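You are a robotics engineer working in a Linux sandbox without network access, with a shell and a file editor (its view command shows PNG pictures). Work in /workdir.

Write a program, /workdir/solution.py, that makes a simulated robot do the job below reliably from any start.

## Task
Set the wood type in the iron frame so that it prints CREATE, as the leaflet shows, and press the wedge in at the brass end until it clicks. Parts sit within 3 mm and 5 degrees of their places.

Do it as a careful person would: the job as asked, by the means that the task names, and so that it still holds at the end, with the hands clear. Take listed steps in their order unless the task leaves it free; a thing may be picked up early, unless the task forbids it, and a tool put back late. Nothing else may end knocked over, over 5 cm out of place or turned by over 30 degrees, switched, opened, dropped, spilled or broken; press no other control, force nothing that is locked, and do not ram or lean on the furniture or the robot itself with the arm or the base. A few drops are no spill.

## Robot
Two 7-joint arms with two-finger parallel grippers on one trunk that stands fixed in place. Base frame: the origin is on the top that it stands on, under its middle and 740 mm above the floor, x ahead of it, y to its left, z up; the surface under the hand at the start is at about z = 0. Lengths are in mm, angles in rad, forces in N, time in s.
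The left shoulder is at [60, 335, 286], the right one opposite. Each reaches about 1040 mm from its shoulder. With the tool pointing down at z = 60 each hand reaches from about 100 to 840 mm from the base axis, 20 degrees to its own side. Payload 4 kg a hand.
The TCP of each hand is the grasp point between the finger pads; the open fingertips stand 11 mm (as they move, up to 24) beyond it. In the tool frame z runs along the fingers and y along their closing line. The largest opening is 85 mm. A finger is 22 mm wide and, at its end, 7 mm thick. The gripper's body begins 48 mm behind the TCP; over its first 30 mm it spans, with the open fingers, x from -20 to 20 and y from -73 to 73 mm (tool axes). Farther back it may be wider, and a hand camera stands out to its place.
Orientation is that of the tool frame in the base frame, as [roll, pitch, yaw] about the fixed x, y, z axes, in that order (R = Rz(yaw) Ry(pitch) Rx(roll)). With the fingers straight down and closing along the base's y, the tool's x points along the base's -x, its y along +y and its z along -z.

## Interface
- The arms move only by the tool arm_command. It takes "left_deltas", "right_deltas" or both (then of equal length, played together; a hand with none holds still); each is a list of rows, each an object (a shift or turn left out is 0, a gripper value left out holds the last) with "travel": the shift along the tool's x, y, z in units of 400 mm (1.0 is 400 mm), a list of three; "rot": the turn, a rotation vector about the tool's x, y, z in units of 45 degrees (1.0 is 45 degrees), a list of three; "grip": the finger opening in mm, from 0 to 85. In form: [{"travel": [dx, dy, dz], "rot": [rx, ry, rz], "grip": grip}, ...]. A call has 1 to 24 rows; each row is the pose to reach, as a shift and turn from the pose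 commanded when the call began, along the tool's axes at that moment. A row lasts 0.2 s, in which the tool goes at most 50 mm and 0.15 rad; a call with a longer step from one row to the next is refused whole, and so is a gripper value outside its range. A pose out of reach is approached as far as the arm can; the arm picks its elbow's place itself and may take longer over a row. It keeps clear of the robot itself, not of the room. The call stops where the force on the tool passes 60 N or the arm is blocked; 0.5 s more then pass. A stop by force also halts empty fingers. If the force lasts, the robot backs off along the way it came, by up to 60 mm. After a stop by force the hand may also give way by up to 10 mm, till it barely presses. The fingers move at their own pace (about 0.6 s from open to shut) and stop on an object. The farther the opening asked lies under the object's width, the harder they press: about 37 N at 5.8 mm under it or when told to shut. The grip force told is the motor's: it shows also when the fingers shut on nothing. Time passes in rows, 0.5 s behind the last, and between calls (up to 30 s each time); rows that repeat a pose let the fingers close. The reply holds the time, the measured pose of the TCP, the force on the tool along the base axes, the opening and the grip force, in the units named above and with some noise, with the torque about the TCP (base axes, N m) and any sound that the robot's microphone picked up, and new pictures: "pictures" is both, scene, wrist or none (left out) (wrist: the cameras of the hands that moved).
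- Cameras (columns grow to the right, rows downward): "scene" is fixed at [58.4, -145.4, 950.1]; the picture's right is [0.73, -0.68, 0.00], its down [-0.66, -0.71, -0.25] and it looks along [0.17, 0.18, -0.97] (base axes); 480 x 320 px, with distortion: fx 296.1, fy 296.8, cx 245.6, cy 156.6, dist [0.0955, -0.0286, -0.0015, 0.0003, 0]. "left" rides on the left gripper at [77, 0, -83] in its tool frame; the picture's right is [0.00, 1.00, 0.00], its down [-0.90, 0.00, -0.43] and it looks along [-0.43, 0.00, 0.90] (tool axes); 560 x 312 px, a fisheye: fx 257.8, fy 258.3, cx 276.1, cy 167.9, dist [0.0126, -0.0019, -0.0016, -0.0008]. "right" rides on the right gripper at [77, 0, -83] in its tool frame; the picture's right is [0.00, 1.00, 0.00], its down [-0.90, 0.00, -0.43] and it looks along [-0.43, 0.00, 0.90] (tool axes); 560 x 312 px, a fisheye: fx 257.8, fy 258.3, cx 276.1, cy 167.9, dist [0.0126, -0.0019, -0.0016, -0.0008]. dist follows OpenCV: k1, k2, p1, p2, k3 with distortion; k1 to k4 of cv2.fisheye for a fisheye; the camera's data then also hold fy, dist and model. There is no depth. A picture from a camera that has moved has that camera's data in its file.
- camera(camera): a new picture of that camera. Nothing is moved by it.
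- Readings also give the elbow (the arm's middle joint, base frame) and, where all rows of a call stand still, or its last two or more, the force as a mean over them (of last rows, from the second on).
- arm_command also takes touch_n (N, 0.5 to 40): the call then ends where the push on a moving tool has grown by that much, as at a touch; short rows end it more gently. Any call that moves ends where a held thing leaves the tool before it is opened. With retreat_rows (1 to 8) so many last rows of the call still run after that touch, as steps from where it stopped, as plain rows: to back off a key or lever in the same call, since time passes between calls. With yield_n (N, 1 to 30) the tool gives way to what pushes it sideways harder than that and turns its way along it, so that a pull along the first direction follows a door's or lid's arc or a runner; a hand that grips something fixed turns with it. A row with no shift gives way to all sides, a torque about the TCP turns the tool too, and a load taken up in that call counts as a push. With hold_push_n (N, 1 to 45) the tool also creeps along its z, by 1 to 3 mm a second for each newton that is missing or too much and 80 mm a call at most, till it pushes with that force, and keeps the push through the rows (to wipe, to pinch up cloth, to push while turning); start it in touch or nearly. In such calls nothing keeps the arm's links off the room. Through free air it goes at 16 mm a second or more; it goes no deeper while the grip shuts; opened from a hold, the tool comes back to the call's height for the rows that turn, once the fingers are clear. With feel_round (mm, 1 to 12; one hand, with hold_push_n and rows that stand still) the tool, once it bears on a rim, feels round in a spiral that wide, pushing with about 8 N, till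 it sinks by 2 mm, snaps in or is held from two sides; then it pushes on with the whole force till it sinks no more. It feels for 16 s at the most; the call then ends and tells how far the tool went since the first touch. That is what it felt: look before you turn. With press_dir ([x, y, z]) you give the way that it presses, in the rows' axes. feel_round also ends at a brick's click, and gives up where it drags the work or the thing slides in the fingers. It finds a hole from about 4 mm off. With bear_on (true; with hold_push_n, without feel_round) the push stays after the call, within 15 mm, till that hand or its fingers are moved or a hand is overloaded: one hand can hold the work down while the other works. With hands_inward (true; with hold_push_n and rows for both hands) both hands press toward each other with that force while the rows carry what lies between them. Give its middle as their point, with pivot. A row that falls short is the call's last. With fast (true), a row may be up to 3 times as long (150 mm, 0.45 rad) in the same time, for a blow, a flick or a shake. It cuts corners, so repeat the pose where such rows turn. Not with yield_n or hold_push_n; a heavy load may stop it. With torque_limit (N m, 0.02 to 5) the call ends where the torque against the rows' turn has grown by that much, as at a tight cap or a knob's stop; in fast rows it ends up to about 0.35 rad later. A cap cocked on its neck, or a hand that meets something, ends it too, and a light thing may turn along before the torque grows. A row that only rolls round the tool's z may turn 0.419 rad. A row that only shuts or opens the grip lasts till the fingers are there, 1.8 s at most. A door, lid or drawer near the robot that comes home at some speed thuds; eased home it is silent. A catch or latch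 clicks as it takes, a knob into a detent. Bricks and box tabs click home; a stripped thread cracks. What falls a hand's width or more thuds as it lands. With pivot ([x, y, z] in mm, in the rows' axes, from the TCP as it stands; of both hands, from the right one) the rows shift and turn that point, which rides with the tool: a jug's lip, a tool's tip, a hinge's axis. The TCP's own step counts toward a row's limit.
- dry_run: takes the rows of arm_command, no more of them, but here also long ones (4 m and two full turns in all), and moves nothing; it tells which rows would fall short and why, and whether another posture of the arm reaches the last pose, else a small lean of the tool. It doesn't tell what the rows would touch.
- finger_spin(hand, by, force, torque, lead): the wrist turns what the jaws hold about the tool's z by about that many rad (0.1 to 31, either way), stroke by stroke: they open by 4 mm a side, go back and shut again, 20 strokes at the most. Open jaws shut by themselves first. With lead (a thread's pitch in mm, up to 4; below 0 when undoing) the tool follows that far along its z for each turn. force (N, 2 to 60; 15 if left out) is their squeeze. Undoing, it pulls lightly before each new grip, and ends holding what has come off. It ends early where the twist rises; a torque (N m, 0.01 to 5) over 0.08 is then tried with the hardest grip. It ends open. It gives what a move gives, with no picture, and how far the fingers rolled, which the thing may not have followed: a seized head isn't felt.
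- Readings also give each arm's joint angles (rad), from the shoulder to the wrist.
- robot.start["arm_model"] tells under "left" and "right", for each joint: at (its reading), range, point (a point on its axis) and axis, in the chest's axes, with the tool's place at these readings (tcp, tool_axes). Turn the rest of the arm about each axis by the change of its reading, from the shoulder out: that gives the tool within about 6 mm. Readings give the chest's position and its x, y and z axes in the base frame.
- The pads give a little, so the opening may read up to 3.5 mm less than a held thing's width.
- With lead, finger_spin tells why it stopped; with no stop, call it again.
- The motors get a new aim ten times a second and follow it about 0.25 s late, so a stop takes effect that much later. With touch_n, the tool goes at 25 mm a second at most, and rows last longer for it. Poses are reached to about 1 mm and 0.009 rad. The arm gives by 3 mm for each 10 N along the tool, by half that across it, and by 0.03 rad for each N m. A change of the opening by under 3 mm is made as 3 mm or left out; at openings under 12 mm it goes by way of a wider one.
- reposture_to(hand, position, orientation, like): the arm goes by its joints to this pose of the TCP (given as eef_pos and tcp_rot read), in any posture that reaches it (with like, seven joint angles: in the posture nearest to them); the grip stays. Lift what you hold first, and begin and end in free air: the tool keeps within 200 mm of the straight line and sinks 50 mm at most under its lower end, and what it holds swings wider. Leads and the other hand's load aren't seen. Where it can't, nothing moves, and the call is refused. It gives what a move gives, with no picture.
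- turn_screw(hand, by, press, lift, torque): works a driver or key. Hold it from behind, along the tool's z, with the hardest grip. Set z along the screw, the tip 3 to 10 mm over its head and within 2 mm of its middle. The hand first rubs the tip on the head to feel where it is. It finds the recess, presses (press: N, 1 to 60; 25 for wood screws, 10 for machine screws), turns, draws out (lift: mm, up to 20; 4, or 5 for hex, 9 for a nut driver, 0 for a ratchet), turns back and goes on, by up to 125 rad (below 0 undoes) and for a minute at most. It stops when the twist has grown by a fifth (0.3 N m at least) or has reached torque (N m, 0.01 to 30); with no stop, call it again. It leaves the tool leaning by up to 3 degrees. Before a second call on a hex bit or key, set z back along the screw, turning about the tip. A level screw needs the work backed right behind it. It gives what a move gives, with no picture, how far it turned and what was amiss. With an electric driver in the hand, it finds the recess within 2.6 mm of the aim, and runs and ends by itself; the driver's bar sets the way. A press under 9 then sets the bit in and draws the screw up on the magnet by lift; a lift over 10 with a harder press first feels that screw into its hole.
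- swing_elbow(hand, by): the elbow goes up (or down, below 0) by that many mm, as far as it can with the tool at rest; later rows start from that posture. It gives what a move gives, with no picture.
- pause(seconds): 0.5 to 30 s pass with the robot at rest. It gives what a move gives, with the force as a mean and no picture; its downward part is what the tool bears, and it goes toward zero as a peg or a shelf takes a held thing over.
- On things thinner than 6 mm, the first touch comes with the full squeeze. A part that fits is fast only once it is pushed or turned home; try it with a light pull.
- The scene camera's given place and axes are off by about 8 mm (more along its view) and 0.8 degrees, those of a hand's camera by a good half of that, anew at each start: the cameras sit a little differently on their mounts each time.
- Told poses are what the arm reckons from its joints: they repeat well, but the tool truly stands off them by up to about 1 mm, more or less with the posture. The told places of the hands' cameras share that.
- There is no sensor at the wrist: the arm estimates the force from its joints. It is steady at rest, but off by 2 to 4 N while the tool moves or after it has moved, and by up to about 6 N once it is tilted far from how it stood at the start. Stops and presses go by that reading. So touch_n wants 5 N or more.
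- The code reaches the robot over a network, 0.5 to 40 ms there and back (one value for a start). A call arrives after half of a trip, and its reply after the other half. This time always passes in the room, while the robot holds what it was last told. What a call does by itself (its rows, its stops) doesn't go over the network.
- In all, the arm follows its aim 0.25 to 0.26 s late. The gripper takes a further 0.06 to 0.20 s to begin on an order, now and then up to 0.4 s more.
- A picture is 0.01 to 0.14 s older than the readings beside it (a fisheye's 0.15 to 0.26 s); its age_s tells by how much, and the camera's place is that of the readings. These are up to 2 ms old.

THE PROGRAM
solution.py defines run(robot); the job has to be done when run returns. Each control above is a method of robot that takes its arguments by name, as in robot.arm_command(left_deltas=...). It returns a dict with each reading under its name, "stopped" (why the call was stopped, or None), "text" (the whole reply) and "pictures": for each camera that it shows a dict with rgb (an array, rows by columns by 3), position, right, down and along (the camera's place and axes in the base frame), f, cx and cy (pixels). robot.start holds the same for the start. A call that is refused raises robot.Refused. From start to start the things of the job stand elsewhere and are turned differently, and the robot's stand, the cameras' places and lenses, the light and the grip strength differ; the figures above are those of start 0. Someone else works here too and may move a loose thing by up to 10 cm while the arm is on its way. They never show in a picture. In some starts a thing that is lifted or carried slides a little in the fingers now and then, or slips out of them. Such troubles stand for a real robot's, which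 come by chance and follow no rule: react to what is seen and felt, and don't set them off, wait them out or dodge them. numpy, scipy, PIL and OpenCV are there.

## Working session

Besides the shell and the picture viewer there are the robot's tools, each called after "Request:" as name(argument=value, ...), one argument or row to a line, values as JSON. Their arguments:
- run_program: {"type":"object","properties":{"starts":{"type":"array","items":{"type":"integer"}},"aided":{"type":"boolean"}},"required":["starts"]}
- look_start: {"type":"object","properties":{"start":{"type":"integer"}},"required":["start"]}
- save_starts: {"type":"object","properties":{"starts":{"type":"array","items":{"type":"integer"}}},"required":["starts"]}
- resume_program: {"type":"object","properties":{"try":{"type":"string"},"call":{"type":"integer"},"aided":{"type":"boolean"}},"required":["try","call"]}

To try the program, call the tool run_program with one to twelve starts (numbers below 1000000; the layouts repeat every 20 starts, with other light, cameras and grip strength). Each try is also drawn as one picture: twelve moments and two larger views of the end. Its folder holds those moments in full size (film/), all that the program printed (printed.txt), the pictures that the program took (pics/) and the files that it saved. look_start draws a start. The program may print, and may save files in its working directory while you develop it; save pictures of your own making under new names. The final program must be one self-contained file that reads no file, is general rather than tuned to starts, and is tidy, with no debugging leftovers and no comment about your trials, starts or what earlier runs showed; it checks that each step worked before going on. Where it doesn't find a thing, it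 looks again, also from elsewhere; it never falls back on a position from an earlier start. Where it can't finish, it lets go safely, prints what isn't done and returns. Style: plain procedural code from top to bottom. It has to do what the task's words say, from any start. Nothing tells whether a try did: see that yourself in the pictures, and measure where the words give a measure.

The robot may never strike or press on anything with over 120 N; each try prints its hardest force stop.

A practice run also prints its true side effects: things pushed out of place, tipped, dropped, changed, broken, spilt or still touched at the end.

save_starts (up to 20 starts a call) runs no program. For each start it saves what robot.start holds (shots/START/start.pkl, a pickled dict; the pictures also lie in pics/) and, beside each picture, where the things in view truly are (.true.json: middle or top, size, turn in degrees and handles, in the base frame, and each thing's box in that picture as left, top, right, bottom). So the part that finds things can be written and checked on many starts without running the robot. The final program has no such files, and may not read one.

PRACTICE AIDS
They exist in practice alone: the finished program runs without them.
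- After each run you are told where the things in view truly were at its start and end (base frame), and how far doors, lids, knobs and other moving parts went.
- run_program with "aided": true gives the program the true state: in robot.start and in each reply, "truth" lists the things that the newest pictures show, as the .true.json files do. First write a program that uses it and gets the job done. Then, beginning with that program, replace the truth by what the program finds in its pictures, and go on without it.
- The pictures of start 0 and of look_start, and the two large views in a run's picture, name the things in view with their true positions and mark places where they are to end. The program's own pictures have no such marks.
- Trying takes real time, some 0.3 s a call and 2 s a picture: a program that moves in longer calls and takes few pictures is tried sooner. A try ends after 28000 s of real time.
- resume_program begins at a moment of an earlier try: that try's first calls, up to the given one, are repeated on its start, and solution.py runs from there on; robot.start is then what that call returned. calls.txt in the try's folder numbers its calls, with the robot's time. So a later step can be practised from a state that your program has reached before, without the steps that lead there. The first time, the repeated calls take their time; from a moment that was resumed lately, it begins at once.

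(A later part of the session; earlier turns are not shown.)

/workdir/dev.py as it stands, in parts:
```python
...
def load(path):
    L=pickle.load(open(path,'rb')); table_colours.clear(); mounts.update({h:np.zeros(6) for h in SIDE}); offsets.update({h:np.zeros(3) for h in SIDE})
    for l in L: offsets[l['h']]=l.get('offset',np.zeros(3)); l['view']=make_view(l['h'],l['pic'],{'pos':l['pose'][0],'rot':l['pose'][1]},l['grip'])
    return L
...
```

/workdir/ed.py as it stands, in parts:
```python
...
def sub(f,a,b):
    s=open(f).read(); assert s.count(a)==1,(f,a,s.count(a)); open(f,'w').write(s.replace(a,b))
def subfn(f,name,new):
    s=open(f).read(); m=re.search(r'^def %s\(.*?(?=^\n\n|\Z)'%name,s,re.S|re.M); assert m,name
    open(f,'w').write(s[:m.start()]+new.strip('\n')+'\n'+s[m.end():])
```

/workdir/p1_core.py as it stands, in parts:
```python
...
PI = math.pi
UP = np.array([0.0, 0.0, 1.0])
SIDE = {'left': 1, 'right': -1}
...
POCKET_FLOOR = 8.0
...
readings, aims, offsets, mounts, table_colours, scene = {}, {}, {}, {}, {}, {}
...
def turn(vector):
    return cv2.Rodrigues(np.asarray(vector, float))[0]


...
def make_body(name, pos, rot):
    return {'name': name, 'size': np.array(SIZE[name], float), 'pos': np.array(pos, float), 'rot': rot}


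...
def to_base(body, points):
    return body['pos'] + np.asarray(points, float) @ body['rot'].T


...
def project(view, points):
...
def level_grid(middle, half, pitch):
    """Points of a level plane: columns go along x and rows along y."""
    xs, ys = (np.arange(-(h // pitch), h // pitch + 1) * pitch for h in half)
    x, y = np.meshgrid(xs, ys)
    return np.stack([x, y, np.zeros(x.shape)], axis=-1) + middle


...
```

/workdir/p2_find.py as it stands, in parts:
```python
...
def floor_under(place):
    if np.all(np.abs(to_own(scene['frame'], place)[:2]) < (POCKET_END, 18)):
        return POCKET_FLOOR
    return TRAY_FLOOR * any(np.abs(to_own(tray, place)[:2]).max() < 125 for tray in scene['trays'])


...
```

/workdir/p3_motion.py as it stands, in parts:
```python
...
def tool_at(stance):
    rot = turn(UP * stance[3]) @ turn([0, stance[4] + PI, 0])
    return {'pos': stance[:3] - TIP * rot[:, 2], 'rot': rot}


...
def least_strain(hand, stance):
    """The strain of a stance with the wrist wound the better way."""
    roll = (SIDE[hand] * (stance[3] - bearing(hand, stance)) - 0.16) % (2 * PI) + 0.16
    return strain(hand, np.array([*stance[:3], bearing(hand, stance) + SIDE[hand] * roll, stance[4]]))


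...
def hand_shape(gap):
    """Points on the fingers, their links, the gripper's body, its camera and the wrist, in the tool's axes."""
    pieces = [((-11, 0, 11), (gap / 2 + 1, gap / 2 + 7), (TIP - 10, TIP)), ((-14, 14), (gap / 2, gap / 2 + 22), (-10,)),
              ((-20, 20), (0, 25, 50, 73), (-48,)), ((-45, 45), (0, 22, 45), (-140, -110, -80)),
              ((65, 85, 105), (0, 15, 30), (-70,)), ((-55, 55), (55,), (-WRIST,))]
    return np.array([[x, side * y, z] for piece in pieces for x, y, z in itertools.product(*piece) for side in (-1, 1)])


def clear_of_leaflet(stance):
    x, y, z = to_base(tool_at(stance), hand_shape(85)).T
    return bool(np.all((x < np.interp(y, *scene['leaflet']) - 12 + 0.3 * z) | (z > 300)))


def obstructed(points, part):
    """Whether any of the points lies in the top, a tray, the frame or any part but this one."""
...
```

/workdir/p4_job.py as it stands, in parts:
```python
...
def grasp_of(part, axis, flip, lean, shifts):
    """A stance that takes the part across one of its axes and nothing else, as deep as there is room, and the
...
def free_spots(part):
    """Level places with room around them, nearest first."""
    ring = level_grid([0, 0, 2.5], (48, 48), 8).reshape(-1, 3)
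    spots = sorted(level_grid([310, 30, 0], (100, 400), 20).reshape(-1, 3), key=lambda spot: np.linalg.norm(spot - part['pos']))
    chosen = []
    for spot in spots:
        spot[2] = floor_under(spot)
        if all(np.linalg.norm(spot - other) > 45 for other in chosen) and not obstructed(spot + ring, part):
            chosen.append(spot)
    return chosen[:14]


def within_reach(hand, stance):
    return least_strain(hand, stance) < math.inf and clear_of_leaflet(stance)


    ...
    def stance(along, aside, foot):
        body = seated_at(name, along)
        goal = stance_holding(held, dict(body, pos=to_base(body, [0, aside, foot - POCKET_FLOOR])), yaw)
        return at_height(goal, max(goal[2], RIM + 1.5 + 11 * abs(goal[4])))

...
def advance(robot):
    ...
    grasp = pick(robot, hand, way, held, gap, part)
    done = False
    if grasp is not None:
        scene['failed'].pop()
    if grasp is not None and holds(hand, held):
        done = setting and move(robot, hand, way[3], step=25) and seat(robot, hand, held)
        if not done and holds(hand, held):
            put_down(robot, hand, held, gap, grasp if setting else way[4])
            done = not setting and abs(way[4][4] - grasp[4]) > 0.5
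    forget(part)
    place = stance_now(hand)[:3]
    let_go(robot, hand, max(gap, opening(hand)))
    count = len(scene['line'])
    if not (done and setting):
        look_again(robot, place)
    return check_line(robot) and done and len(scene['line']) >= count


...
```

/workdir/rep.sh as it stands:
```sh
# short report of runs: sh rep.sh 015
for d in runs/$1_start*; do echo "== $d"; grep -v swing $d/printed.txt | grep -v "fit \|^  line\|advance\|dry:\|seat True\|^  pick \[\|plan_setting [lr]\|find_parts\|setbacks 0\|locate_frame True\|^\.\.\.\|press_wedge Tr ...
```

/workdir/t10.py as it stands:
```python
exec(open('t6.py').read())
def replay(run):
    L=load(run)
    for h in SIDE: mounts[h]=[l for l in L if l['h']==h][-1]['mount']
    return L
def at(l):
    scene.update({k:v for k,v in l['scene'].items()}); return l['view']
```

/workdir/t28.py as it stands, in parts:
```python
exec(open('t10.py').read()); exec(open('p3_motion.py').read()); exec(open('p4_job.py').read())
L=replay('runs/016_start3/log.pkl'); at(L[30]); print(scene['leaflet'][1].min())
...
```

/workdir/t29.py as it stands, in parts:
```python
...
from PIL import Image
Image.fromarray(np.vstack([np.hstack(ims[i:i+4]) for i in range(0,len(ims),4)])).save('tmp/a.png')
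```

View /workdir/runs/020_start11/film.png

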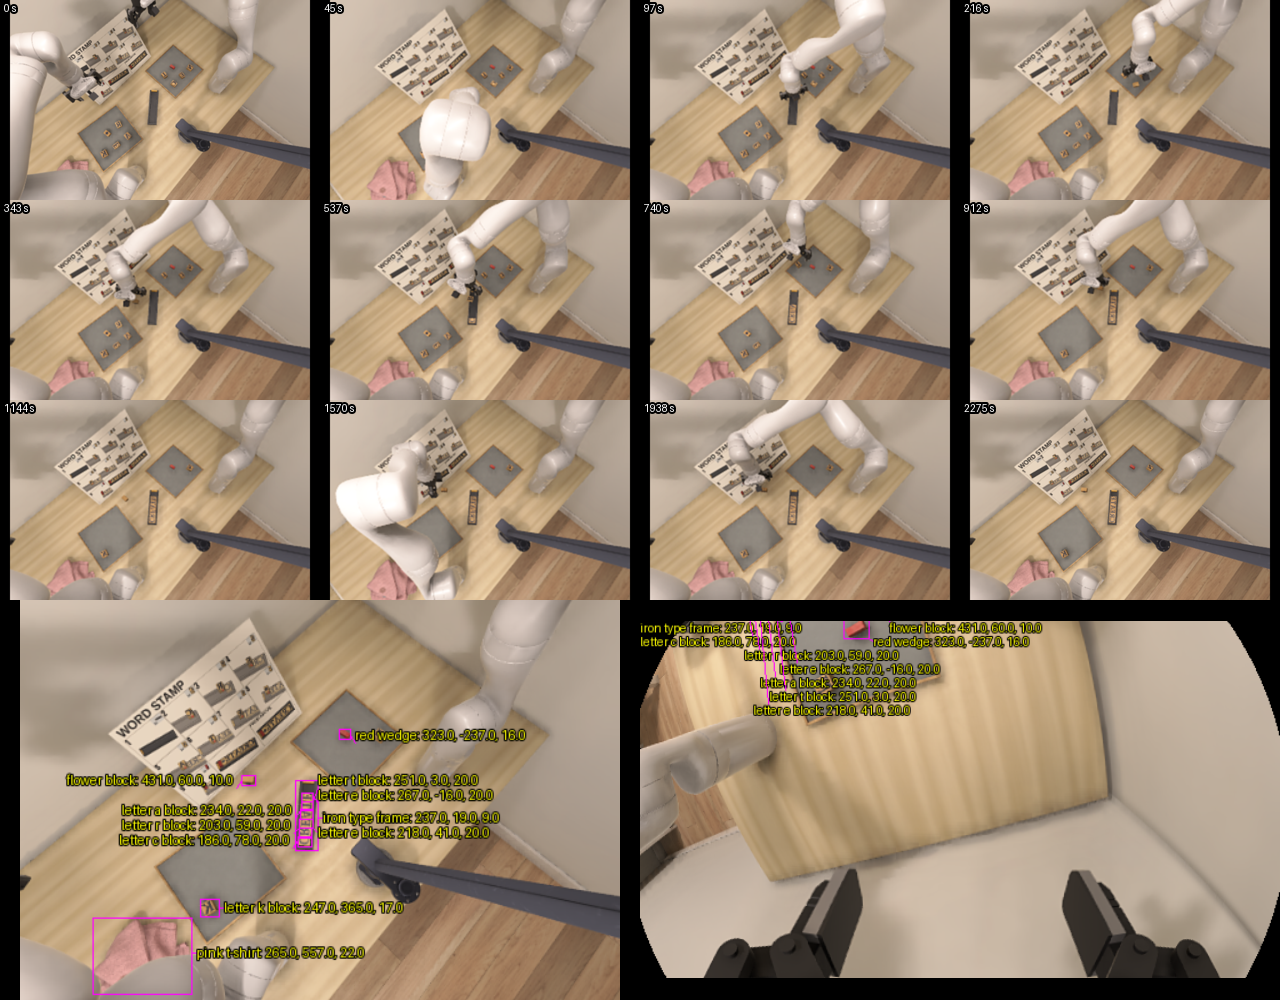

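```bash
cd /workdir; cat t6.py; sed -n '/STEP #763/,/STEP #945/p' runs/020_start11/printed.txt | cut -c1-200 | head -90; sh rep.sh 020 200 80 | sed -n '/020_start19/,$p' | tail -n +18
```

```text
exec(open('p1_core.py').read()); exec(open('p2_find.py').read()); exec(open('dev.py').read())
def setup(L):
    T=sum([l['truth'] for l in L],[]); f0=[b for l in L for b in truths(l) if b['name']=='frame'][0]; f0['pos'][2]=9; scene['frame']=f0; scene['line']=[]; scene['parts']=[]
    scene['trays']=[make_body('tray',t['centre'],turn(UP*math.radians(t['yaw']))) for t in {t['name']:t for t in T if 'tray' in t['name']}.values()]
    scene['leaflet']=([0],[[t for t in T if 'leaflet' in t['name']][0]['centre'][0]-100])
def show(l,P):
    o=''
    for p in P:
        b=min(truths(l),key=lambda b:np.linalg.norm((b['pos']-p['pos'])[:2])); e=(p['pos']-b['pos'])[:2]; a=math.degrees(wrap(yaw_of(p)-yaw_of(b)))
        good=b['name']==p['name'] and np.abs(e).max()<3.5 and (abs(a)<6 or p['name'] in('wedge','flower')) and b['tilt']<10
        o+=' %s%.0f'%(p['name'][0],p.get('score',0)*100) if good else ' [%s!=%s/%d (%.0f %.0f %.0f° %.2f)]'%(p['name'],b['name'],b['tilt'],*e,a,p.get('score',0))
    return o
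if sys.argv[0]=='t6.py':
  for run in sorted(glob.glob(sys.argv[1])):
    L=calibrated(run); setup(L); o=run[9:16]
    for l in L:
        if 'tray' in l['tag'] or 'lost' in l['tag']: o+=' |'+show(l,find_parts(l['view'],l['pose'][0],170))
        if 'close' in l['tag']: o+=' |'+show(l,find_parts(l['view'],l['pose'][0],50))
        if 'odd' in l['tag']: o+=' |'+show(l,find_parts(l['view'],l['pose'][0],70))
    print(o)
STEP #763 flower pic 93 setbacks 1
    swing reposture right None [ 1.1  0.4  0.6  1.3 -0.2  1.5 -0.2] [-0.3  0.2  0.   1.3 -0.   1.6  1.6] 5.9
    swing park right True [-0.3  0.2  0.   1.3 -0.   1.6  1.6]
    swing l [181.0, 141.9, 642.1] -> [193.1, 161.2, 647.2] [-0.3  0.4  0. ]
    swing reposture left None [ 1.   0.2  0.5  1.4 -0.1  1.5 -1.4] [-0.3  0.2  0.   1.3  0.   1.6  1.6] 9.4
    swing park left True [-0.3  0.2  0.   1.3  0.   1.6  1.6]
    swing r [299.9, -157.9, 585.8] -> [286.0, -147.8, 590.2] [0.  0.2 0.1]
    swing reposture right None [ 0.7  0.4 -0.1  1.3  0.   1.5  0.7] [-0.3  0.2  0.1  1.3 -0.   1.6  1.6] 3.5
    swing park right True [-0.3  0.2  0.1  1.3 -0.   1.6  1.6]
  examine flower(390.1 92.9 10.2 -86° up[1.0, 0.0, -0.0] m0.84) face[ 0.1 -1.  -0. ]
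     truth flower block [391.0, 91.0, 10.0] 177.0 tilt 90
  plan_moving left [390.1  94.2   8.1   1.6  -0.6] -> [391.4  90.8  11.2   3.7   0.7] gap 48
     fit pick flower [-0.   0.2] 0.3° m0.94
  pick [389.8  94.5   8.1   1.6  -0.6]
    >#818 put_down l the held thing left the tool; the commanded pose i  [390.5, 93.0, 94.6] [1.0, -0.1, 0.7] 
  find_parts stray(432.4 59.7 10.5 0°)
     fit check_line frame [-0.2 -0.5] 0.2° m0.88
  line C-0 R-0 E-1 A-0 T-1 E-3
  advance True
STEP #828 flower pic 102 setbacks 0
    swing l [199.8, 235.9, 671.0] -> [172.9, 223.0, 677.0] [-0.1 -0.1  0. ]
    swing reposture left None [ 0.4  0.3 -0.4  1.4  0.1  1.5  1.9] [-0.3  0.2  0.   1.3 -0.   1.6  1.6] 2.5
    swing park left True [-0.3  0.2  0.   1.3 -0.   1.6  1.6]
    swing reposture right None [ 1.1  0.4  0.6  1.3 -0.2  1.5 -1.6] [-0.3  0.2  0.   1.3 -0.   1.6  1.6] 10.0
    swing park right True [-0.3  0.2  0.   1.3 -0.   1.6  1.6]
    swing reposture left None [ 0.7  0.2  0.   1.4 -0.   1.5 -1.2] [-0.3  0.2  0.   1.3 -0.   1.6  1.6] 8.8
    swing park left True [-0.3  0.2  0.   1.3 -0.   1.6  1.6]
  examine flower(431.2 59.7 10.1 130° up[-1.0, 0.0, 0.0] m0.86) face[-0.6  0.8  0. ]
     truth flower block [431.0, 60.0, 10.0] 128.0 tilt 90
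  plan_moving None
  advance False
STEP #863 flower pic 106 setbacks 1
    swing r [327.0, -207.0, 586.9] -> [289.9, -177.8, 603.1] [ 0.2  1.1 -0.6]
    swing reposture right None [ 0.5  0.4 -0.4  1.2  0.2  1.5  2.5] [-0.3  0.2  0.   1.3 -0.   1.6  1.6] 3.3
    swing park right True [-0.3  0.2  0.   1.3 -0.   1.6  1.6]
    swing reposture left None [ 0.8  0.2  0.3  1.4 -0.1  1.5 -0.8] [-0.3  0.2  0.   1.3 -0.   1.6  1.6] 7.7
    swing park left True [-0.3  0.2  0.   1.3 -0.   1.6  1.6]
  examine flower(431.3 59.5 10.0 130° up[-1.0, 0.0, 0.0] m0.80) face[-0.6  0.8  0. ]
     truth flower block [431.0, 60.0, 10.0] 128.0 tilt 90
  plan_moving None
  advance False
    swing r [288.1, -175.2, 604.0] -> [272.1, -163.9, 609.1] [ 0.1 -0.1 -0.2]
    swing reposture right None [ 0.6  0.4 -0.4  1.2  0.1  1.5  1.3] [-0.3  0.2  0.   1.3 -0.   1.6  1.6] 3.0
    swing park right True [-0.3  0.2  0.   1.3 -0.   1.6  1.6]
STEP #901 flower pic 111 setbacks 2
    swing reposture left None [ 0.3  0.3 -0.5  1.4  0.1  1.5  1.8] [-0.3  0.2 -0.   1.3  0.   1.6  1.6] 2.4
    swing park left True [-0.3  0.2 -0.   1.3  0.   1.6  1.6]
    swing reposture right None [ 1.   0.4  0.4  1.3 -0.2  1.5 -2. ] [-0.3  0.2  0.   1.3 -0.   1.6  1.6] 11.0
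    swing park right True [-0.3  0.2  0.   1.3 -0.   1.6  1.6]
    swing reposture left None [ 0.8  0.3  0.1  1.4 -0.   1.5 -1.7] [-0.3  0.2  0.   1.3 -0.   1.6  1.6] 10.1
    swing park left True [-0.3  0.2  0.   1.3 -0.   1.6  1.6]
    swing r [318.9, -179.0, 581.1] -> [303.9, -167.1, 587.0] [-0.1  0.1  0.1]
  examine flower(431.1 59.7 10.0 129° up[-1.0, 0.0, 0.0] m0.82) face[-0.6  0.8  0. ]
     truth flower block [431.0, 60.0, 10.0] 128.0 tilt 90
  plan_moving None
  advance False
    swing reposture right None [ 0.6  0.4 -0.2  1.2  0.1  1.5  1.3] [-0.3  0.2  0.1  1.3 -0.   1.6  1.6] 3.2
    swing park right True [-0.3  0.2  0.1  1.3 -0.   1.6  1.6]
STEP #945 flower pic 116 setbacks 3
     truth letter r block [310.0, -9.0, 12.0] 60.0 tilt 180
  plan_moving left [309.8 -10.3  10.5   1.    0.7] -> [310.   -8.7  13.5   1.6  -0.6] gap 48
  examine R(310.6 -17.0 13.0 90° up[-1.0, 0.0, 0.0] m0.71) face[0. 1. 0.]
     truth letter r block [310.0, -16.0, 13.0] 93.0 tilt 90
  plan_moving right [310.6 -18.3  10.9  -1.6  -0.6] -> [309.2  -8.6  12.2  -1.    0.7] gap 48
STEP #565 T pic 71 setbacks 1
  examine T(322.0 -188.7 17.0 69° m0.78 s0.92)
     truth letter t block [322.0, -188.0, 17.0] 70.0 tilt 0
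    >#656 pick r the held thing left the tool; the commanded pose i  [308.4, 299.0, 75.3] [0.3, 1.7, -0.4] 
STEP #672 flower pic 84 setbacks 1
  examine flower(306.4 299.5 17.0 114° m0.90 s0.95)
     truth flower block [306.0, 300.0, 17.0] -67.0 tilt 0
DROP flower line [58.  -7.4] [('flower block', [244.0, 69.0, 43.0], -99.0, 0)]
STEP #728 C pic 91 setbacks 2
  examine E(188.3 -58.2 20.3 69° up[0.08, 0.03, 1.0] m0.46 s0.94)
     truth letter e block [188.0, -59.0, 20.0] 69.0 tilt 0
  plan_moving right [188.3 -58.2  21.5  -1.9   0. ] -> [330.  -10.   13.5  -3.7   0. ] gap 48
STEP #796 C pic 98 setbacks 3
  examine A(206.7 -13.3 19.8 69° m0.65 s0.94)
     truth letter a block [206.0, -13.0, 20.0] 69.0 tilt 0
  plan_moving right [206.7 -13.3  21.5  -1.9   0. ] -> [330.   50.   13.5  -0.    0. ] gap 48
STEP #855 C pic 105 setbacks 4
  examine flower(226.2 25.5 42.8 78° m0.81 s0.91)
     truth letter e block [215.0, 10.0, 20.0] 69.0 tilt 0
  plan_moving right [226.1  25.1  40.4  -1.8  -0.2] -> [410.4  50.    8.    0.   -0.2] gap 48
    >#899 put_down r the force on the tool changed by as much as was as  [406.8, 51.1, 31.8] [-0.8, 1.2, 0.6] 
STEP #923 C pic 112 setbacks 5
  examine R(224.5 32.3 19.6 69° m0.67 s0.91)
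     truth letter r block [224.0, 33.0, 20.0] 69.0 tilt 0
  plan_moving right [224.5  32.3  21.5  -1.9   0. ] -> [230.  250.   19.5   0.    0. ] gap 48
STEP #985 C pic 119 setbacks 6
  examine E(215.7 9.2 19.7 69° m0.81 s0.90)
     truth letter e block [215.0, 10.0, 20.0] 69.0 tilt 0
  plan_moving left [215.7   9.2  21.5   1.2   0. ] -> [ 250.  -190.    19.5    2.6    0. ] gap 48
STEP #1052 C pic 126 setbacks 7
  examine C(244.8 83.9 19.5 69° m0.77 s0.93)
     truth letter c block [244.0, 84.0, 20.0] 69.0 tilt 0
STEP #1133 R pic 136 setbacks 1
  examine R(213.3 149.8 16.2 -29° up[-0.0, 1.0, -0.0] m0.75) face[-0.5 -0.9 -0. ]
     truth letter r block [212.0, 149.0, 16.0] 151.0 tilt 90
  plan_moving left [213.5 150.2  13.8   1.1  -0.2] -> [290.8 251.4  22.4   4.2   0.7] gap 42
  examine wedge(308.5 -260.2 16.5 -91° m0.74)
     truth red wedge [308.0, -260.0, 16.0] -91.0 tilt 0
    >#1457 press_wedge r None snap [186.4, -66.4, 52.9] [-0.6, -4.4, 23.1] 25
    SHORT #1458 rise right [186.2 -67.5  70.   -1.9   0. ] [186.8 -68.1  61.6  -1.9   0. ] [ 1.1  0.4  0.   2.3 -0.   0.5  0.1] [128.9, -192.0, 677.0]
CREATE is set and the wedge has clicked.
pictures 171 cpu 186 widest elbow {'left': 396.2, 'right': 424.8}
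```

```bash
cd /workdir; cat > t31.py <<'E'
exec(open('t10.py').read()); exec(open('p3_motion.py').read()); exec(open('p4_job.py').read())
np.set_printoptions(precision=1,suppress=True,linewidth=200)
L=replay('runs/020_start11'); at(L[105]); scene['luck']=np.random.default_rng(0); scene['setbacks']=0
ys,xs=scene['leaflet']; print([(int(y),int(x)) for y,x in zip(ys,xs)][::8])
print([t for t in L[105]['truth'] if 'leaf' in t['name']])
part=make_body('flower',[431.2,59.7,10.1],turn(UP*math.radians(130-90))@turn([0,0,PI/2])@turn([0,PI/2,0]))
print(part['rot'])
scene['parts']=[p for p in scene['parts'] if np.linalg.norm(p['pos']-part['pos'])>20]+[part]
for axis,flip,lean in itertools.product(range(3),(0,PI),(0, 0.15, -0.17, 0.35, -0.35, 0.7, -0.55)):
    if abs(part['rot'][2,axis])>.6: continue
    g,gap=grasp_of(part,axis,flip,lean,(0,-3,3,-6.5,6.5))
    if g is None: print(axis,flip,lean,None); continue
    x,y,z=to_base(tool_at(g),hand_shape(85)).T
    m=np.interp(y,*scene['leaflet'])-12+.3*z-x; m[z>300]=999
    print(axis,round(flip),lean,g,[round(least_strain(h,g),1) for h in SIDE],round(m.min()),hand_shape(85)[m.argmin()],z[m.argmin()].round())
E
python t31.py; python - <<'E'
import json,glob
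for f in sorted(glob.glob('/workdir/shots/*/pics/*scene*.true.json'))[:20]:
    d=json.load(open(f)); d=d if isinstance(d,list) else d.get('things',d)
    print(f[15:20],[{k:v for k,v in t.items() if k not in('box',)} for t in d if 'leaf' in t['name']])
E
```

```text
0/pic [{'name': 'word stamp leaflet', 'centre': [549.0, -75.0, 133.0], 'size': [420.0, 193.0, 265.0], 'yaw': -95.0, 'tilt': 0, 'foot_top_z': [0.0, 265.0]}]
1/pic [{'name': 'word stamp leaflet', 'centre': [592.0, 105.0, 133.0], 'size': [420.0, 193.0, 265.0], 'yaw': -87.0, 'tilt': 0, 'foot_top_z': [0.0, 265.0]}]
10/pi [{'name': 'word stamp leaflet', 'centre': [611.0, 35.0, 133.0], 'size': [420.0, 193.0, 265.0], 'yaw': -89.0, 'tilt': 0, 'foot_top_z': [0.0, 265.0]}]
11/pi [{'name': 'word stamp leaflet', 'centre': [566.0, 6.0, 133.0], 'size': [420.0, 193.0, 265.0], 'yaw': -89.0, 'tilt': 0, 'foot_top_z': [0.0, 265.0]}]
12/pi [{'name': 'word stamp leaflet', 'centre': [561.0, -13.0, 133.0], 'size': [420.0, 193.0, 265.0], 'yaw': -90.0, 'tilt': 0, 'foot_top_z': [0.0, 265.0]}]
13/pi [{'name': 'word stamp leaflet', 'centre': [543.0, 46.0, 133.0], 'size': [420.0, 193.0, 265.0], 'yaw': -88.0, 'tilt': 0, 'foot_top_z': [0.0, 265.0]}]
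14/pi [{'name': 'word stamp leaflet', 'centre': [555.0, 42.0, 133.0], 'size': [420.0, 193.0, 265.0], 'yaw': -87.0, 'tilt': 0, 'foot_top_z': [0.0, 265.0]}]
15/pi [{'name': 'word stamp leaflet', 'centre': [565.0, 24.0, 133.0], 'size': [420.0, 193.0, 265.0], 'yaw': -89.0, 'tilt': 0, 'foot_top_z': [0.0, 265.0]}]
16/pi [{'name': 'word stamp leaflet', 'centre': [613.0, 79.0, 133.0], 'size': [420.0, 193.0, 265.0], 'yaw': -90.0, 'tilt': 0, 'foot_top_z': [0.0, 265.0]}]
17/pi [{'name': 'word stamp leaflet', 'centre': [551.0, -1.0, 133.0], 'size': [420.0, 193.0, 265.0], 'yaw': -91.0, 'tilt': 0, 'foot_top_z': [0.0, 265.0]}]
18/pi [{'name': 'word stamp leaflet', 'centre': [613.0, 10.0, 133.0], 'size': [420.0, 193.0, 265.0], 'yaw': -89.0, 'tilt': 0, 'foot_top_z': [0.0, 265.0]}]
19/pi [{'name': 'word stamp leaflet', 'centre': [556.0, 4.0, 133.0], 'size': [420.0, 193.0, 265.0], 'yaw': -89.0, 'tilt': 0, 'foot_top_z': [0.0, 265.0]}]
2/pic [{'name': 'word stamp leaflet', 'centre': [545.0, -11.0, 133.0], 'size': [420.0, 193.0, 265.0], 'yaw': -89.0, 'tilt': 0, 'foot_top_z': [0.0, 265.0]}]
3/pic [{'name': 'word stamp leaflet', 'centre': [564.0, -26.0, 133.0], 'size': [420.0, 193.0, 265.0], 'yaw': -91.0, 'tilt': 0, 'foot_top_z': [0.0, 265.0]}]
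4/pic [{'name': 'word stamp leaflet', 'centre': [605.0, -34.0, 133.0], 'size': [420.0, 193.0, 265.0], 'yaw': -92.0, 'tilt': 0, 'foot_top_z': [0.0, 265.0]}]
5/pic [{'name': 'word stamp leaflet', 'centre': [611.0, 103.0, 133.0], 'size': [420.0, 193.0, 265.0], 'yaw': -90.0, 'tilt': 0, 'foot_top_z': [0.0, 265.0]}]
6/pic [{'name': 'word stamp leaflet', 'centre': [584.0, 39.0, 133.0], 'size': [420.0, 193.0, 265.0], 'yaw': -90.0, 'tilt': 0, 'foot_top_z': [0.0, 265.0]}]
7/pic [{'name': 'word stamp leaflet', 'centre': [612.0, 17.0, 133.0], 'size': [420.0, 193.0, 265.0], 'yaw': -89.0, 'tilt': 0, 'foot_top_z': [0.0, 265.0]}]
8/pic [{'name': 'word stamp leaflet', 'centre': [603.0, 26.0, 133.0], 'size': [420.0, 193.0, 265.0], 'yaw': -92.0, 'tilt': 0, 'foot_top_z': [0.0, 265.0]}]
9/pic [{'name': 'word stamp leaflet', 'centre': [546.0, -52.0, 133.0], 'size': [420.0, 193.0, 265.0], 'yaw': -90.0, 'tilt': 0, 'foot_top_z': [0.0, 265.0]}]Traceback (most recent call last):
  File "/workdir/t31.py", line 3, in <module>
    L=replay('runs/020_start11'); at(L[105]); scene['luck']=np.random.default_rng(0); scene['setbacks']=0
  File "<string>", line 3, in replay
  File "<string>", line 4, in load
IsADirectoryError: [Errno 21] Is a directory: 'runs/020_start11'
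```

```bash
cd /workdir; sed -i "s#replay('runs/020_start11')#replay('runs/020_start11/log.pkl')#" t31.py; python t31.py
```

```text
[(-600, 750), (-568, 750), (-536, 710), (-504, 706), (-472, 706), (-440, 706), (-408, 706), (-376, 710), (-344, 750), (-312, 662), (-280, 534), (-248, 478), (-216, 478), (-184, 478), (-152, 474), (-120, 474), (-88, 474), (-56, 474), (-24, 474), (8, 474), (40, 474), (72, 474), (104, 474), (136, 474), (168, 474), (200, 474), (232, 474), (264, 474), (296, 534), (328, 642), (360, 682), (392, 682), (424, 682), (456, 682), (488, 682), (520, 682), (552, 750), (584, 750)]
[{'name': 'word stamp leaflet', 'centre': [566.0, 6.0, 133.0], 'size': [420.0, 193.0, 265.0], 'yaw': -89.0, 'tilt': 0, 'foot_top_z': [0.0, 265.0]}]
[[-0.  -0.8 -0.6]
 [ 0.  -0.6  0.8]
 [-1.   0.   0. ]]
1 0 0 [431.2  59.7   7.6  -4.    0. ] [0.0, np.float64(0.2)] -29 [105. -30. -70.] 101.0
1 0 0.15 [431.4  59.4   7.6  -4.    0.1] [0.0, np.float64(0.2)] -16 [105. -30. -70.] 116.0
1 0 -0.17 [430.9  60.    7.6  -4.   -0.2] [0.0, np.float64(0.2)] -44 [105. -30. -70.] 82.0
1 0 0.35 [431.8  59.    7.8  -4.    0.3] [inf, np.float64(0.2)] -11 [ 11.  -49.5  23.3] 12.0
1 0 -0.35 [430.6  60.4   7.8  -4.   -0.3] [0.0, np.float64(0.2)] -58 [105. -30. -70.] 59.0
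1 0 0.7 [431.6  59.2   9.3  -4.    0.7] [inf, np.float64(0.2)] -8 [ 11.  -49.5  23.3] 16.0
1 0 -0.55 [430.4  60.7   8.   -4.   -0.6] [0.0, np.float64(0.2)] -74 [  55.   -55.  -309.5] 263.0
1 3 0 [431.2  59.7   7.6  -0.9   0. ] [np.float64(1.4), 0.0] -15 [-14.   64.5 -10. ] 41.0
1 3 0.15 [431.   60.    7.6  -0.9   0.1] [np.float64(1.4), 0.0] -22 [-20.  73. -48.] 75.0
1 3 -0.17 [431.5  59.4   7.6  -0.9  -0.2] [np.float64(1.4), 0.0] -12 [-11.   49.5  23.3] 9.0
1 3 0.35 [430.6  60.4   7.8  -0.9   0.3] [np.float64(1.4), 0.0] -32 [-20.  73. -48.] 68.0
1 3 -0.35 [431.8  59.    7.8  -0.9  -0.3] [inf, 0.0] -11 [-11.   49.5  23.3] 12.0
1 3 0.7 [430.8  60.2   9.3  -0.9   0.7] [np.float64(1.4), 0.0] -107 [ -55.    55.  -309.5] 228.0
1 3 -0.55 [432.   58.7   8.   -0.9  -0.6] [inf, 0.0] -10 [-11.   49.5  23.3] 14.0
2 0 0 [431.2  59.7   7.6   0.7   0. ] [0.0, np.float64(1.8)] -9 [-14.  -64.5 -10. ] 41.0
2 0 0.15 [430.9  59.5   7.6   0.7   0.1] [0.0, np.float64(1.8)] -17 [-20. -73. -48.] 75.0
2 0 -0.17 [431.5  60.    7.6   0.7  -0.2] [0.0, np.float64(1.8)] -7 [-11.  -49.5  23.3] 9.0
2 0 0.35 [430.5  59.1   7.8   0.7   0.3] [0.0, np.float64(1.8)] -30 [-45. -45. -80.] 89.0
2 0 -0.35 [431.9  60.3   7.8   0.7  -0.3] [0.0, inf] -6 [-11.  -49.5  23.3] 12.0
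2 0 0.7 [430.7  59.3   9.3   0.7   0.7] [0.0, inf] -132 [ -55.   -55.  -309.5] 228.0
2 0 -0.55 [432.2  60.5   8.    0.7  -0.6] [0.0, inf] -5 [-11.  -49.5  23.3] 14.0
2 3 0 [431.2  59.7   7.6   3.8   0. ] [0.0, 0.0] -39 [105.  30. -70.] 101.0
2 3 0.15 [431.5  59.9   7.6   3.8   0.1] [0.0, 0.0] -23 [105.  30. -70.] 116.0
2 3 -0.17 [430.9  59.4   7.6   3.8  -0.2] [0.0, 0.0] -55 [105.  30. -70.] 82.0
2 3 0.35 [431.9  60.3   7.8   3.8   0.3] [0.0, inf] -6 [11.  49.5 23.3] 12.0
2 3 -0.35 [430.5  59.1   7.8   3.8  -0.3] [0.0, 0.0] -70 [105.  30. -70.] 59.0
2 3 0.7 [431.7  60.1   9.3   3.8   0.7] [0.0, inf] -3 [11.  49.5 23.3] 16.0
2 3 -0.55 [430.2  58.9   8.    3.8  -0.6] [0.0, np.float64(0.8)] -94 [  55.    55.  -309.5] 263.0
```

```bash
cd /workdir; cat > t32.py <<'E'
exec(open('t10.py').read())
from PIL import Image, ImageDraw
L=replay('runs/020_start11/log.pkl')
ims=[]
for i in (0,1,3,9):
    l=L[i]; v=at(l); im=Image.fromarray(l['pic']['rgb']).resize((1120,624)); d=ImageDraw.Draw(im)
    for s,c in ((.3,'red'),(.5,'green'),(.7,'blue')):
        for y in (-204,216):
            P=np.array([[470+s*z-0.0175*(y-6),y,z] for z in np.linspace(0,265,20)]); px=project(v,P)*2
            d.line([tuple(p) for p in px],fill=c)
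    ims.append(np.array(im.resize((840,468))))
Image.fromarray(np.vstack([np.hstack(ims[:2]),np.hstack(ims[2:])])).save('tmp/a.png')
E
python t32.py
```

```text
(no output)
```

View /workdir/tmp/a.png

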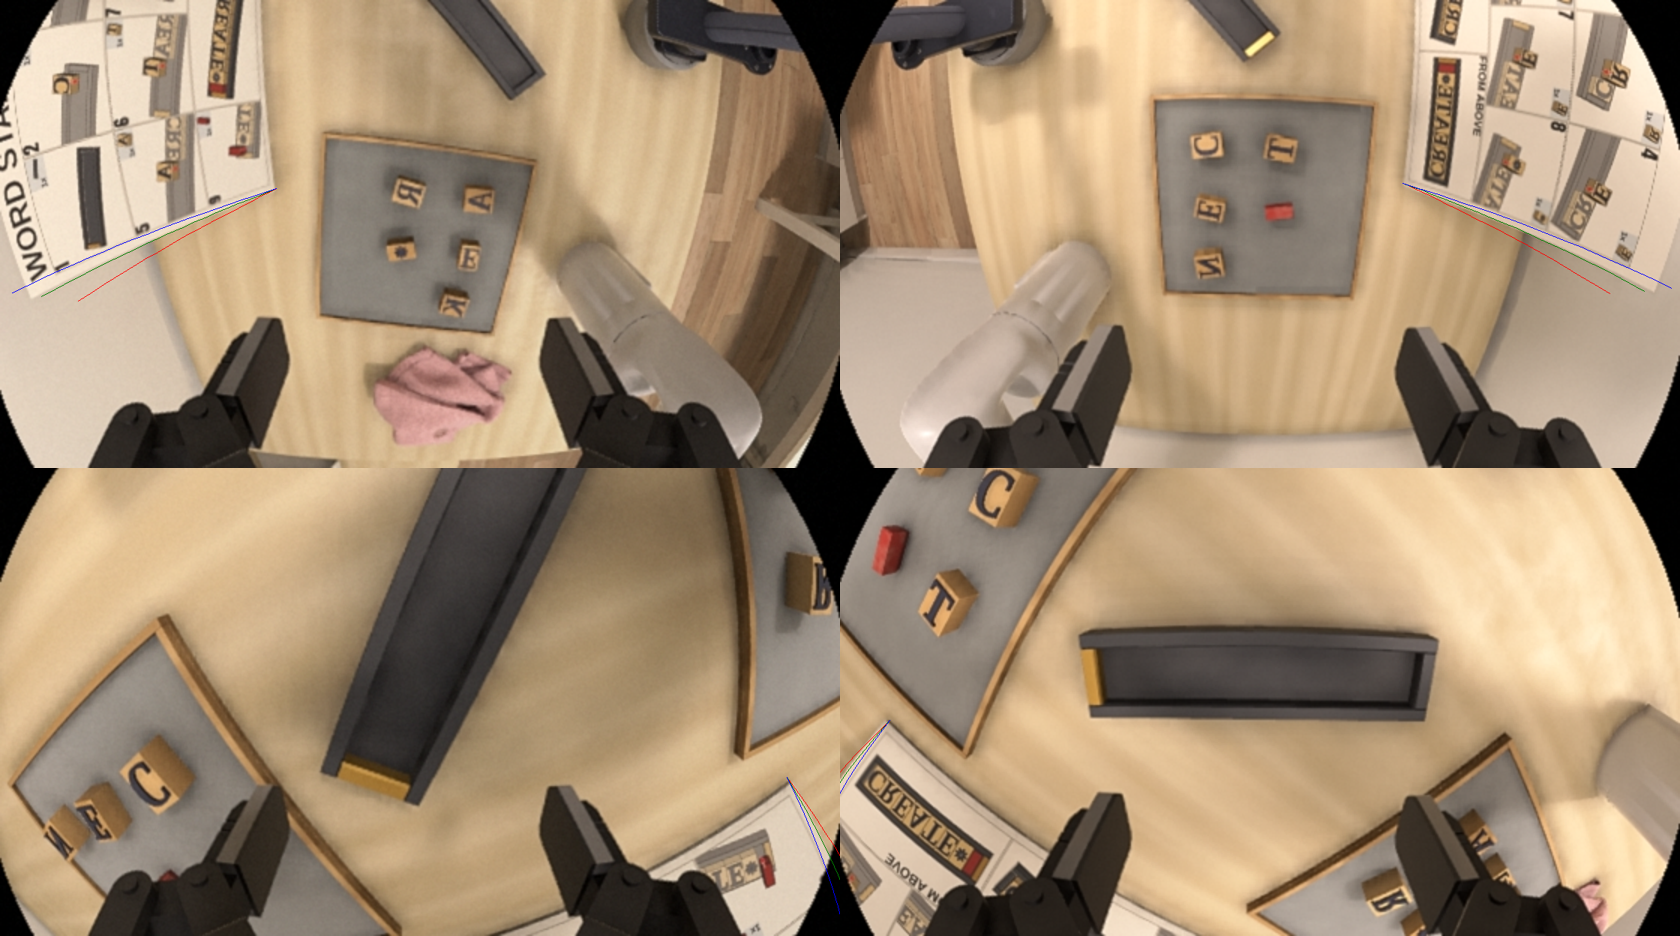

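```bash
cd /workdir; sed -n '/DROP flower/,/STEP #1133/p' runs/020_start19/printed.txt | grep -v "swing\|fit \|advance" | cut -c1-330 | head -50; echo; sed -n '/DROP wedge/,$p' runs/020_start18/printed.txt | grep -v "swing\|fit \|advance" | cut -c1-330 | head -40
```

```text
DROP flower line [58.  -7.4] [('flower block', [244.0, 69.0, 43.0], -99.0, 0)]
  find_parts E(187.3 -59.4 18.5 70° s0.92)
  line 
  find_parts E(187.8 -59.9 18.5 70° s0.94) A(205.7 -13.6 18.5 70° s0.93) flower(236.0 24.0 18.5 -85° s0.85) C(244.3 85.2 18.5 70° s0.94)
STEP #728 C pic 91 setbacks 2
  examine E(188.3 -58.2 20.3 69° up[0.08, 0.03, 1.0] m0.46 s0.94)
     truth letter e block [188.0, -59.0, 20.0] 69.0 tilt 0
  plan_moving right [188.3 -58.2  21.5  -1.9   0. ] -> [330.  -10.   13.5  -3.7   0. ] gap 48
  pick [188.4 -59.3  21.5  -1.9   0. ]
  find_parts T(350.5 -19.8 10.5 -30° s0.95) A(206.2 -12.7 18.5 70° s0.94) C(244.2 84.2 18.5 70° s0.91) flower(219.6 35.1 18.5 80° s0.94)
  line 
  find_parts A(206.5 -13.4 18.5 70° s0.94) C(244.3 84.2 18.5 70° s0.92) flower(217.7 31.5 18.5 -100° s0.90)
STEP #796 C pic 98 setbacks 3
  examine A(206.7 -13.3 19.8 69° m0.65 s0.94)
     truth letter a block [206.0, -13.0, 20.0] 69.0 tilt 0
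  plan_moving right [206.7 -13.3  21.5  -1.9   0. ] -> [330.   50.   13.5  -0.    0. ] gap 48
  pick [206.7 -13.8  21.5  -1.9   0. ]
  find_parts T(350.5 -20.4 10.5 -30° s0.96) A(331.0 50.5 10.5 180° s0.95) C(243.6 84.4 18.5 70° s0.92)
    dry: r row 7 (row 7: joint 6, 7 at its end (1 is at the shoulder); short by 1.0 mm and 0.314 rad; another posture of 
  line 
  find_parts E(214.8 9.4 18.5 70° s0.85) T(350.8 -20.8 10.5 -30° s0.94) C(244.7 84.7 18.5 70° s0.93) E(330.9 -8.5 10.5 -30° s0.93)
STEP #855 C pic 105 setbacks 4
  examine flower(226.2 25.5 42.8 78° m0.81 s0.91)
     truth letter e block [215.0, 10.0, 20.0] 69.0 tilt 0
  plan_moving right [226.1  25.1  40.4  -1.8  -0.2] -> [410.4  50.    8.    0.   -0.2] gap 48
  pick [226.3  25.7  40.4  -1.8  -0.2]
    >#899 put_down r the force on the tool changed by as much as was as  [406.8, 51.1, 31.8] [-0.8, 1.2, 0.6] 
  find_parts T(350.2 -20.1 10.5 -30° s0.94) A(330.7 50.8 10.5 180° s0.96) flower(412.9 50.9 10.5 180° s0.96)
  line 
  find_parts R(223.7 32.8 18.5 70° s0.94) C(244.3 84.1 18.5 70° s0.92)
STEP #923 C pic 112 setbacks 5
  examine R(224.5 32.3 19.6 69° m0.67 s0.91)
     truth letter r block [224.0, 33.0, 20.0] 69.0 tilt 0
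  plan_moving right [224.5  32.3  21.5  -1.9   0. ] -> [230.  250.   19.5   0.    0. ] gap 48
  pick [224.4  32.   21.5  -1.9   0. ]
    dry: r row 6 (row 6: joint 7 at its end (1 is at the shoulder); short by 3.0 mm and 1.222 rad; another posture of the
  find_parts R(231.0 251.3 16.5 180° s0.90)
  line 
  find_parts A(331.3 51.1 10.5 180° s0.97) E(215.3 9.4 18.5 70° s0.92) C(244.7 84.6 18.5 70° s0.92)
STEP #985 C pic 119 setbacks 6
  examine E(215.7 9.2 19.7 69° m0.81 s0.90)
     truth letter e block [215.0, 10.0, 20.0] 69.0 tilt 0
  plan_moving left [215.7   9.2  21.5   1.2   0. ] -> [ 250.  -190.    19.5    2.6    0. ] gap 48
  pick [215.6   9.4  21.5   1.2   0. ]
  find_parts N(218.6 -314.7 16.5 -90° s0.92) E(249.8 -190.6 16.5 150° s0.94) wedge(309.8 -261.2 16.5 0°)
  line 
  find_parts C(244.6 84.9 18.5 70° s0.92)
STEP #1052 C pic 126 setbacks 7
  examine C(244.8 83.9 19.5 69° m0.77 s0.93)
     truth letter c block [244.0, 84.0, 20.0] 69.0 tilt 0

DROP wedge line [-38.3   5.1] [('red wedge', [291.0, 95.0, 42.0], 179.0, 0)]
  find_parts flower(244.4 76.7 18.5 10° s0.93) wedge(271.2 113.7 10.5 0°)
  line C-0 R+0 E-0 A+1
  find_parts stray(265.3 83.0 18.5 0°) T(299.6 87.2 18.5 10° s0.92) flower(240.3 79.0 10.5 10° s0.94)
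STEP #727 T pic 91 setbacks 1
  examine T(298.8 86.4 19.4 12° m0.58 s0.92)
     truth letter t block [299.0, 87.0, 20.0] 12.0 tilt 0
  plan_setting right [297.3  86.1  21.5   0.2   0. ] -> [301.6  87.3  21.5   0.2  -0. ] gap 48
  pick [297.4  86.   21.5   0.2   0. ]
  seat True
  line C-0 R-0 E-1 A-0 T-1
  find_parts wedge(259.8 79.6 18.5 0°) flower(240.5 73.5 10.5 10° s0.96)
STEP #777 E pic 98 setbacks 0
  plan_moving None
STEP #777 E pic 98 setbacks 1
  examine wedge(263.9 81.3 30.3 -89° up[-0.07, 0.97, 0.25] m0.48) face[-1.  -0.   0.2]
     truth letter e block [265.0, 80.0, 20.0] 11.0 tilt 0
  plan_moving right [264.3  81.3  27.8   0.   -0.2] -> [349.2  11.4  14.6  -1.    0.7] gap 30
    >#817 pick r the force on the tool changed by as much as was as  [260.1, 88.0, 64.1] [-1.2, 0.1, 1.8] 
  pick None
    dry: r row 6 (row 6: joint 6, 7 at its end (1 is at the shoulder); short by 2.0 mm and 0.96 rad; another posture of t
  find_parts E(265.3 79.9 18.5 10° s0.93) wedge(265.6 141.3 10.5 0°) flower(243.7 79.1 10.5 10° s0.96)
  line C-0 R-0 E-1 A-1 T-1
  find_parts E(264.9 79.8 18.5 10° s0.95) wedge(263.8 141.1 10.5 0°) flower(240.5 78.9 10.5 10° s0.96)
STEP #839 E pic 105 setbacks 2
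  examine flower(244.7 76.8 19.3 -170° up[-0.05, 0.0, 1.0] m0.47 s0.92)
     truth flower block [244.0, 77.0, 20.0] 11.0 tilt 0
  plan_moving right [238.3  75.7  21.5   0.2   0. ] -> [306.8  -4.4  13.5  -1.    0. ] gap 48
  pick [237.3  75.5  21.5   0.2   0. ]
  find_parts E(264.8 81.5 18.5 10° s0.89) flower(311.0 -9.4 10.5 120° s0.96) wedge(262.5 142.2 10.5 0°)
  line C-0 R-0 E-1 A-1 T-1
  find_parts E(264.9 80.7 18.5 10° s0.92) flower(310.1 -9.2 10.5 120° s0.97) wedge(264.0 137.6 10.5 0°)
STEP #898 E pic 112 setbacks 3
  examine E(265.1 80.6 19.4 10° m0.83 s0.93)
     truth letter e block [265.0, 81.0, 20.0] 10.0 tilt 0
  plan_setting right [262.3  80.1  21.5   0.2  -0.1] -> [277.3  83.   21.5   0.2  -0.1] gap 48
  pick [262.   80.   21.5   0.2  -0.1]
  seat True
  line C-0 R-0 E-1 A-0 T-1 E-2
  find_parts flower(310.3 -9.2 10.5 -60° s0.97) wedge(264.1 137.5 10.5 0°)
```

```bash
cd /workdir; python - <<'E'
from ed import *
subfn('p3_motion.py','clear_of_leaflet','''def clear_of_leaflet(stance):
    """The leaflet leans back from its foot. The fingers are wide open only for looking, well above the parts."""
    x, y, z = to_base(tool_at(stance), hand_shape(85 if stance[2] > 50 else 48)).T
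    return bool(np.all((x < np.interp(y, *scene['leaflet']) - 12 + 0.48 * z) | (z > 300)))
''')
sub('p4_job.py','''    """Level places with room around them, nearest first."""
    ring = level_grid([0, 0, 2.5], (48, 48), 8).reshape(-1, 3)
    spots = sorted(level_grid([310, 30, 0], (100, 400), 20).reshape(-1, 3), key=lambda spot: np.linalg.norm(spot - part['pos']))
    chosen = []
    for spot in spots:
        spot[2] = floor_under(spot)
        if all(np.linalg.norm(spot - other) > 45 for other in chosen) and not obstructed(spot + ring, part):
            chosen.append(spot)
''','''    """Level places with room around them and well short of the leaflet, nearest first."""
    ring = level_grid([0, 0, 2.5], (48, 48), 8).reshape(-1, 3)
    spots = [spot for spot in level_grid([310, 30, 0], (100, 400), 20).reshape(-1, 3)
             if spot[0] < np.interp(spot[1], *scene['leaflet']) - 100]
    chosen = []
    for spot in sorted(spots, key=lambda spot: np.linalg.norm(spot - part['pos'])):
        spot[2] = floor_under(spot)
        if all(np.linalg.norm(spot - other) > 45 for other in chosen) and not obstructed(spot + ring, part):
            chosen.append(spot)
''')
sub('p4_job.py','''            done = not setting and abs(way[4][4] - grasp[4]) > 0.5
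''','''            done = not setting and (abs(way[4][4] - grasp[4]) > 0.5 or floor_under(part['pos']) == POCKET_FLOOR)
''')
E
cat ed.py; sh mk.sh shim.py; sed -i 's/-12+.3\*z/-12+.48*z/; s/hand_shape(85)/hand_shape(48)/g' t31.py; python t31.py | tail -28 | cut -c1-110; grep -n "" runs/020_start11/calls.txt | sed -n '860,868p' | cut -c1-150
```

```text
import re
def sub(f,a,b):
    s=open(f).read(); assert s.count(a)==1,(f,a,s.count(a)); open(f,'w').write(s.replace(a,b))
def subfn(f,name,new):
    s=open(f).read(); m=re.search(r'^def %s\(.*?(?=^\n\n|\Z)'%name,s,re.S|re.M); assert m,name
    open(f,'w').write(s[:m.start()]+new.strip('\n')+'\n'+s[m.end():])
1363 solution.py
1 0 0 [431.2  59.7   7.6  -4.    0. ] [0.0, np.float64(0.2)] -11 [105. -30. -70.] 101.0
1 0 0.15 [431.4  59.4   7.6  -4.    0.1] [0.0, np.float64(0.2)] 4 [ 11.  -31.   23.3] 9.0
1 0 -0.17 [430.9  60.    7.6  -4.   -0.2] [0.0, np.float64(0.2)] -29 [105. -30. -70.] 82.0
1 0 0.35 [431.8  59.    7.8  -4.    0.3] [inf, np.float64(0.2)] 5 [ 11.  -31.   23.3] 12.0
1 0 -0.35 [430.6  60.4   7.8  -4.   -0.3] [0.0, np.float64(0.2)] -47 [105. -30. -70.] 59.0
1 0 0.7 [431.6  59.2   9.3  -4.    0.7] [inf, np.float64(0.2)] 9 [ 11.  -31.   23.3] 16.0
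1 0 -0.55 [430.4  60.7   8.   -4.   -0.6] [0.0, np.float64(0.2)] -65 [105. -30. -70.] 33.0
1 3 0 [431.2  59.7   7.6  -0.9   0. ] [np.float64(1.4), 0.0] 0 [-20.  73. -48.] 79.0
1 3 0.15 [431.   60.    7.6  -0.9   0.1] [np.float64(1.4), 0.0] -8 [-20.  73. -48.] 75.0
1 3 -0.17 [431.5  59.4   7.6  -0.9  -0.2] [np.float64(1.4), 0.0] 4 [-11.   31.   23.3] 9.0
1 3 0.35 [430.6  60.4   7.8  -0.9   0.3] [np.float64(1.4), 0.0] -20 [-20.  73. -48.] 68.0
1 3 -0.35 [431.8  59.    7.8  -0.9  -0.3] [inf, 0.0] 5 [-11.   31.   23.3] 12.0
1 3 0.7 [430.8  60.2   9.3  -0.9   0.7] [np.float64(1.4), 0.0] -66 [ -55.    55.  -309.5] 228.0
1 3 -0.55 [432.   58.7   8.   -0.9  -0.6] [inf, 0.0] 7 [-11.   31.   23.3] 14.0
2 0 0 [431.2  59.7   7.6   0.7   0. ] [0.0, np.float64(1.8)] 6 [-11.  -31.   23.3] 8.0
2 0 0.15 [430.9  59.5   7.6   0.7   0.1] [0.0, np.float64(1.8)] -3 [-20. -73. -48.] 75.0
2 0 -0.17 [431.5  60.    7.6   0.7  -0.2] [0.0, np.float64(1.8)] 7 [-11.  -31.   23.3] 9.0
2 0 0.35 [430.5  59.1   7.8   0.7   0.3] [0.0, np.float64(1.8)] -16 [-20. -73. -48.] 68.0
2 0 -0.35 [431.9  60.3   7.8   0.7  -0.3] [0.0, inf] 8 [-11.  -31.   23.3] 12.0
2 0 0.7 [430.7  59.3   9.3   0.7   0.7] [0.0, inf] -91 [ -55.   -55.  -309.5] 228.0
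2 0 -0.55 [432.2  60.5   8.    0.7  -0.6] [0.0, inf] 9 [-11.  -31.   23.3] 14.0
2 3 0 [431.2  59.7   7.6   3.8   0. ] [0.0, 0.0] -20 [105.  30. -70.] 101.0
2 3 0.15 [431.5  59.9   7.6   3.8   0.1] [0.0, 0.0] -2 [105.  30. -70.] 116.0
2 3 -0.17 [430.9  59.4   7.6   3.8  -0.2] [0.0, 0.0] -40 [105.  30. -70.] 82.0
2 3 0.35 [431.9  60.3   7.8   3.8   0.3] [0.0, inf] 8 [11.  31.  23.3] 12.0
2 3 -0.35 [430.5  59.1   7.8   3.8  -0.3] [0.0, 0.0] -59 [105.  30. -70.] 59.0
2 3 0.7 [431.7  60.1   9.3   3.8   0.7] [0.0, inf] 12 [11.  31.  23.3] 16.0
2 3 -0.55 [430.2  58.9   8.    3.8  -0.6] [0.0, np.float64(0.8)] -78 [105.  30. -70.] 33.0
860:860 1262.1 s arm_command
861:861 1263.5 s arm_command
862:862 1264.5 s pause
863:863 1264.5 s camera
864:864 1273.6 s dry_run
865:865 1275.6 s arm_command
866:866 1276.6 s pause
867:867 1276.6 s camera
868:868 1278.8 s arm_command
```

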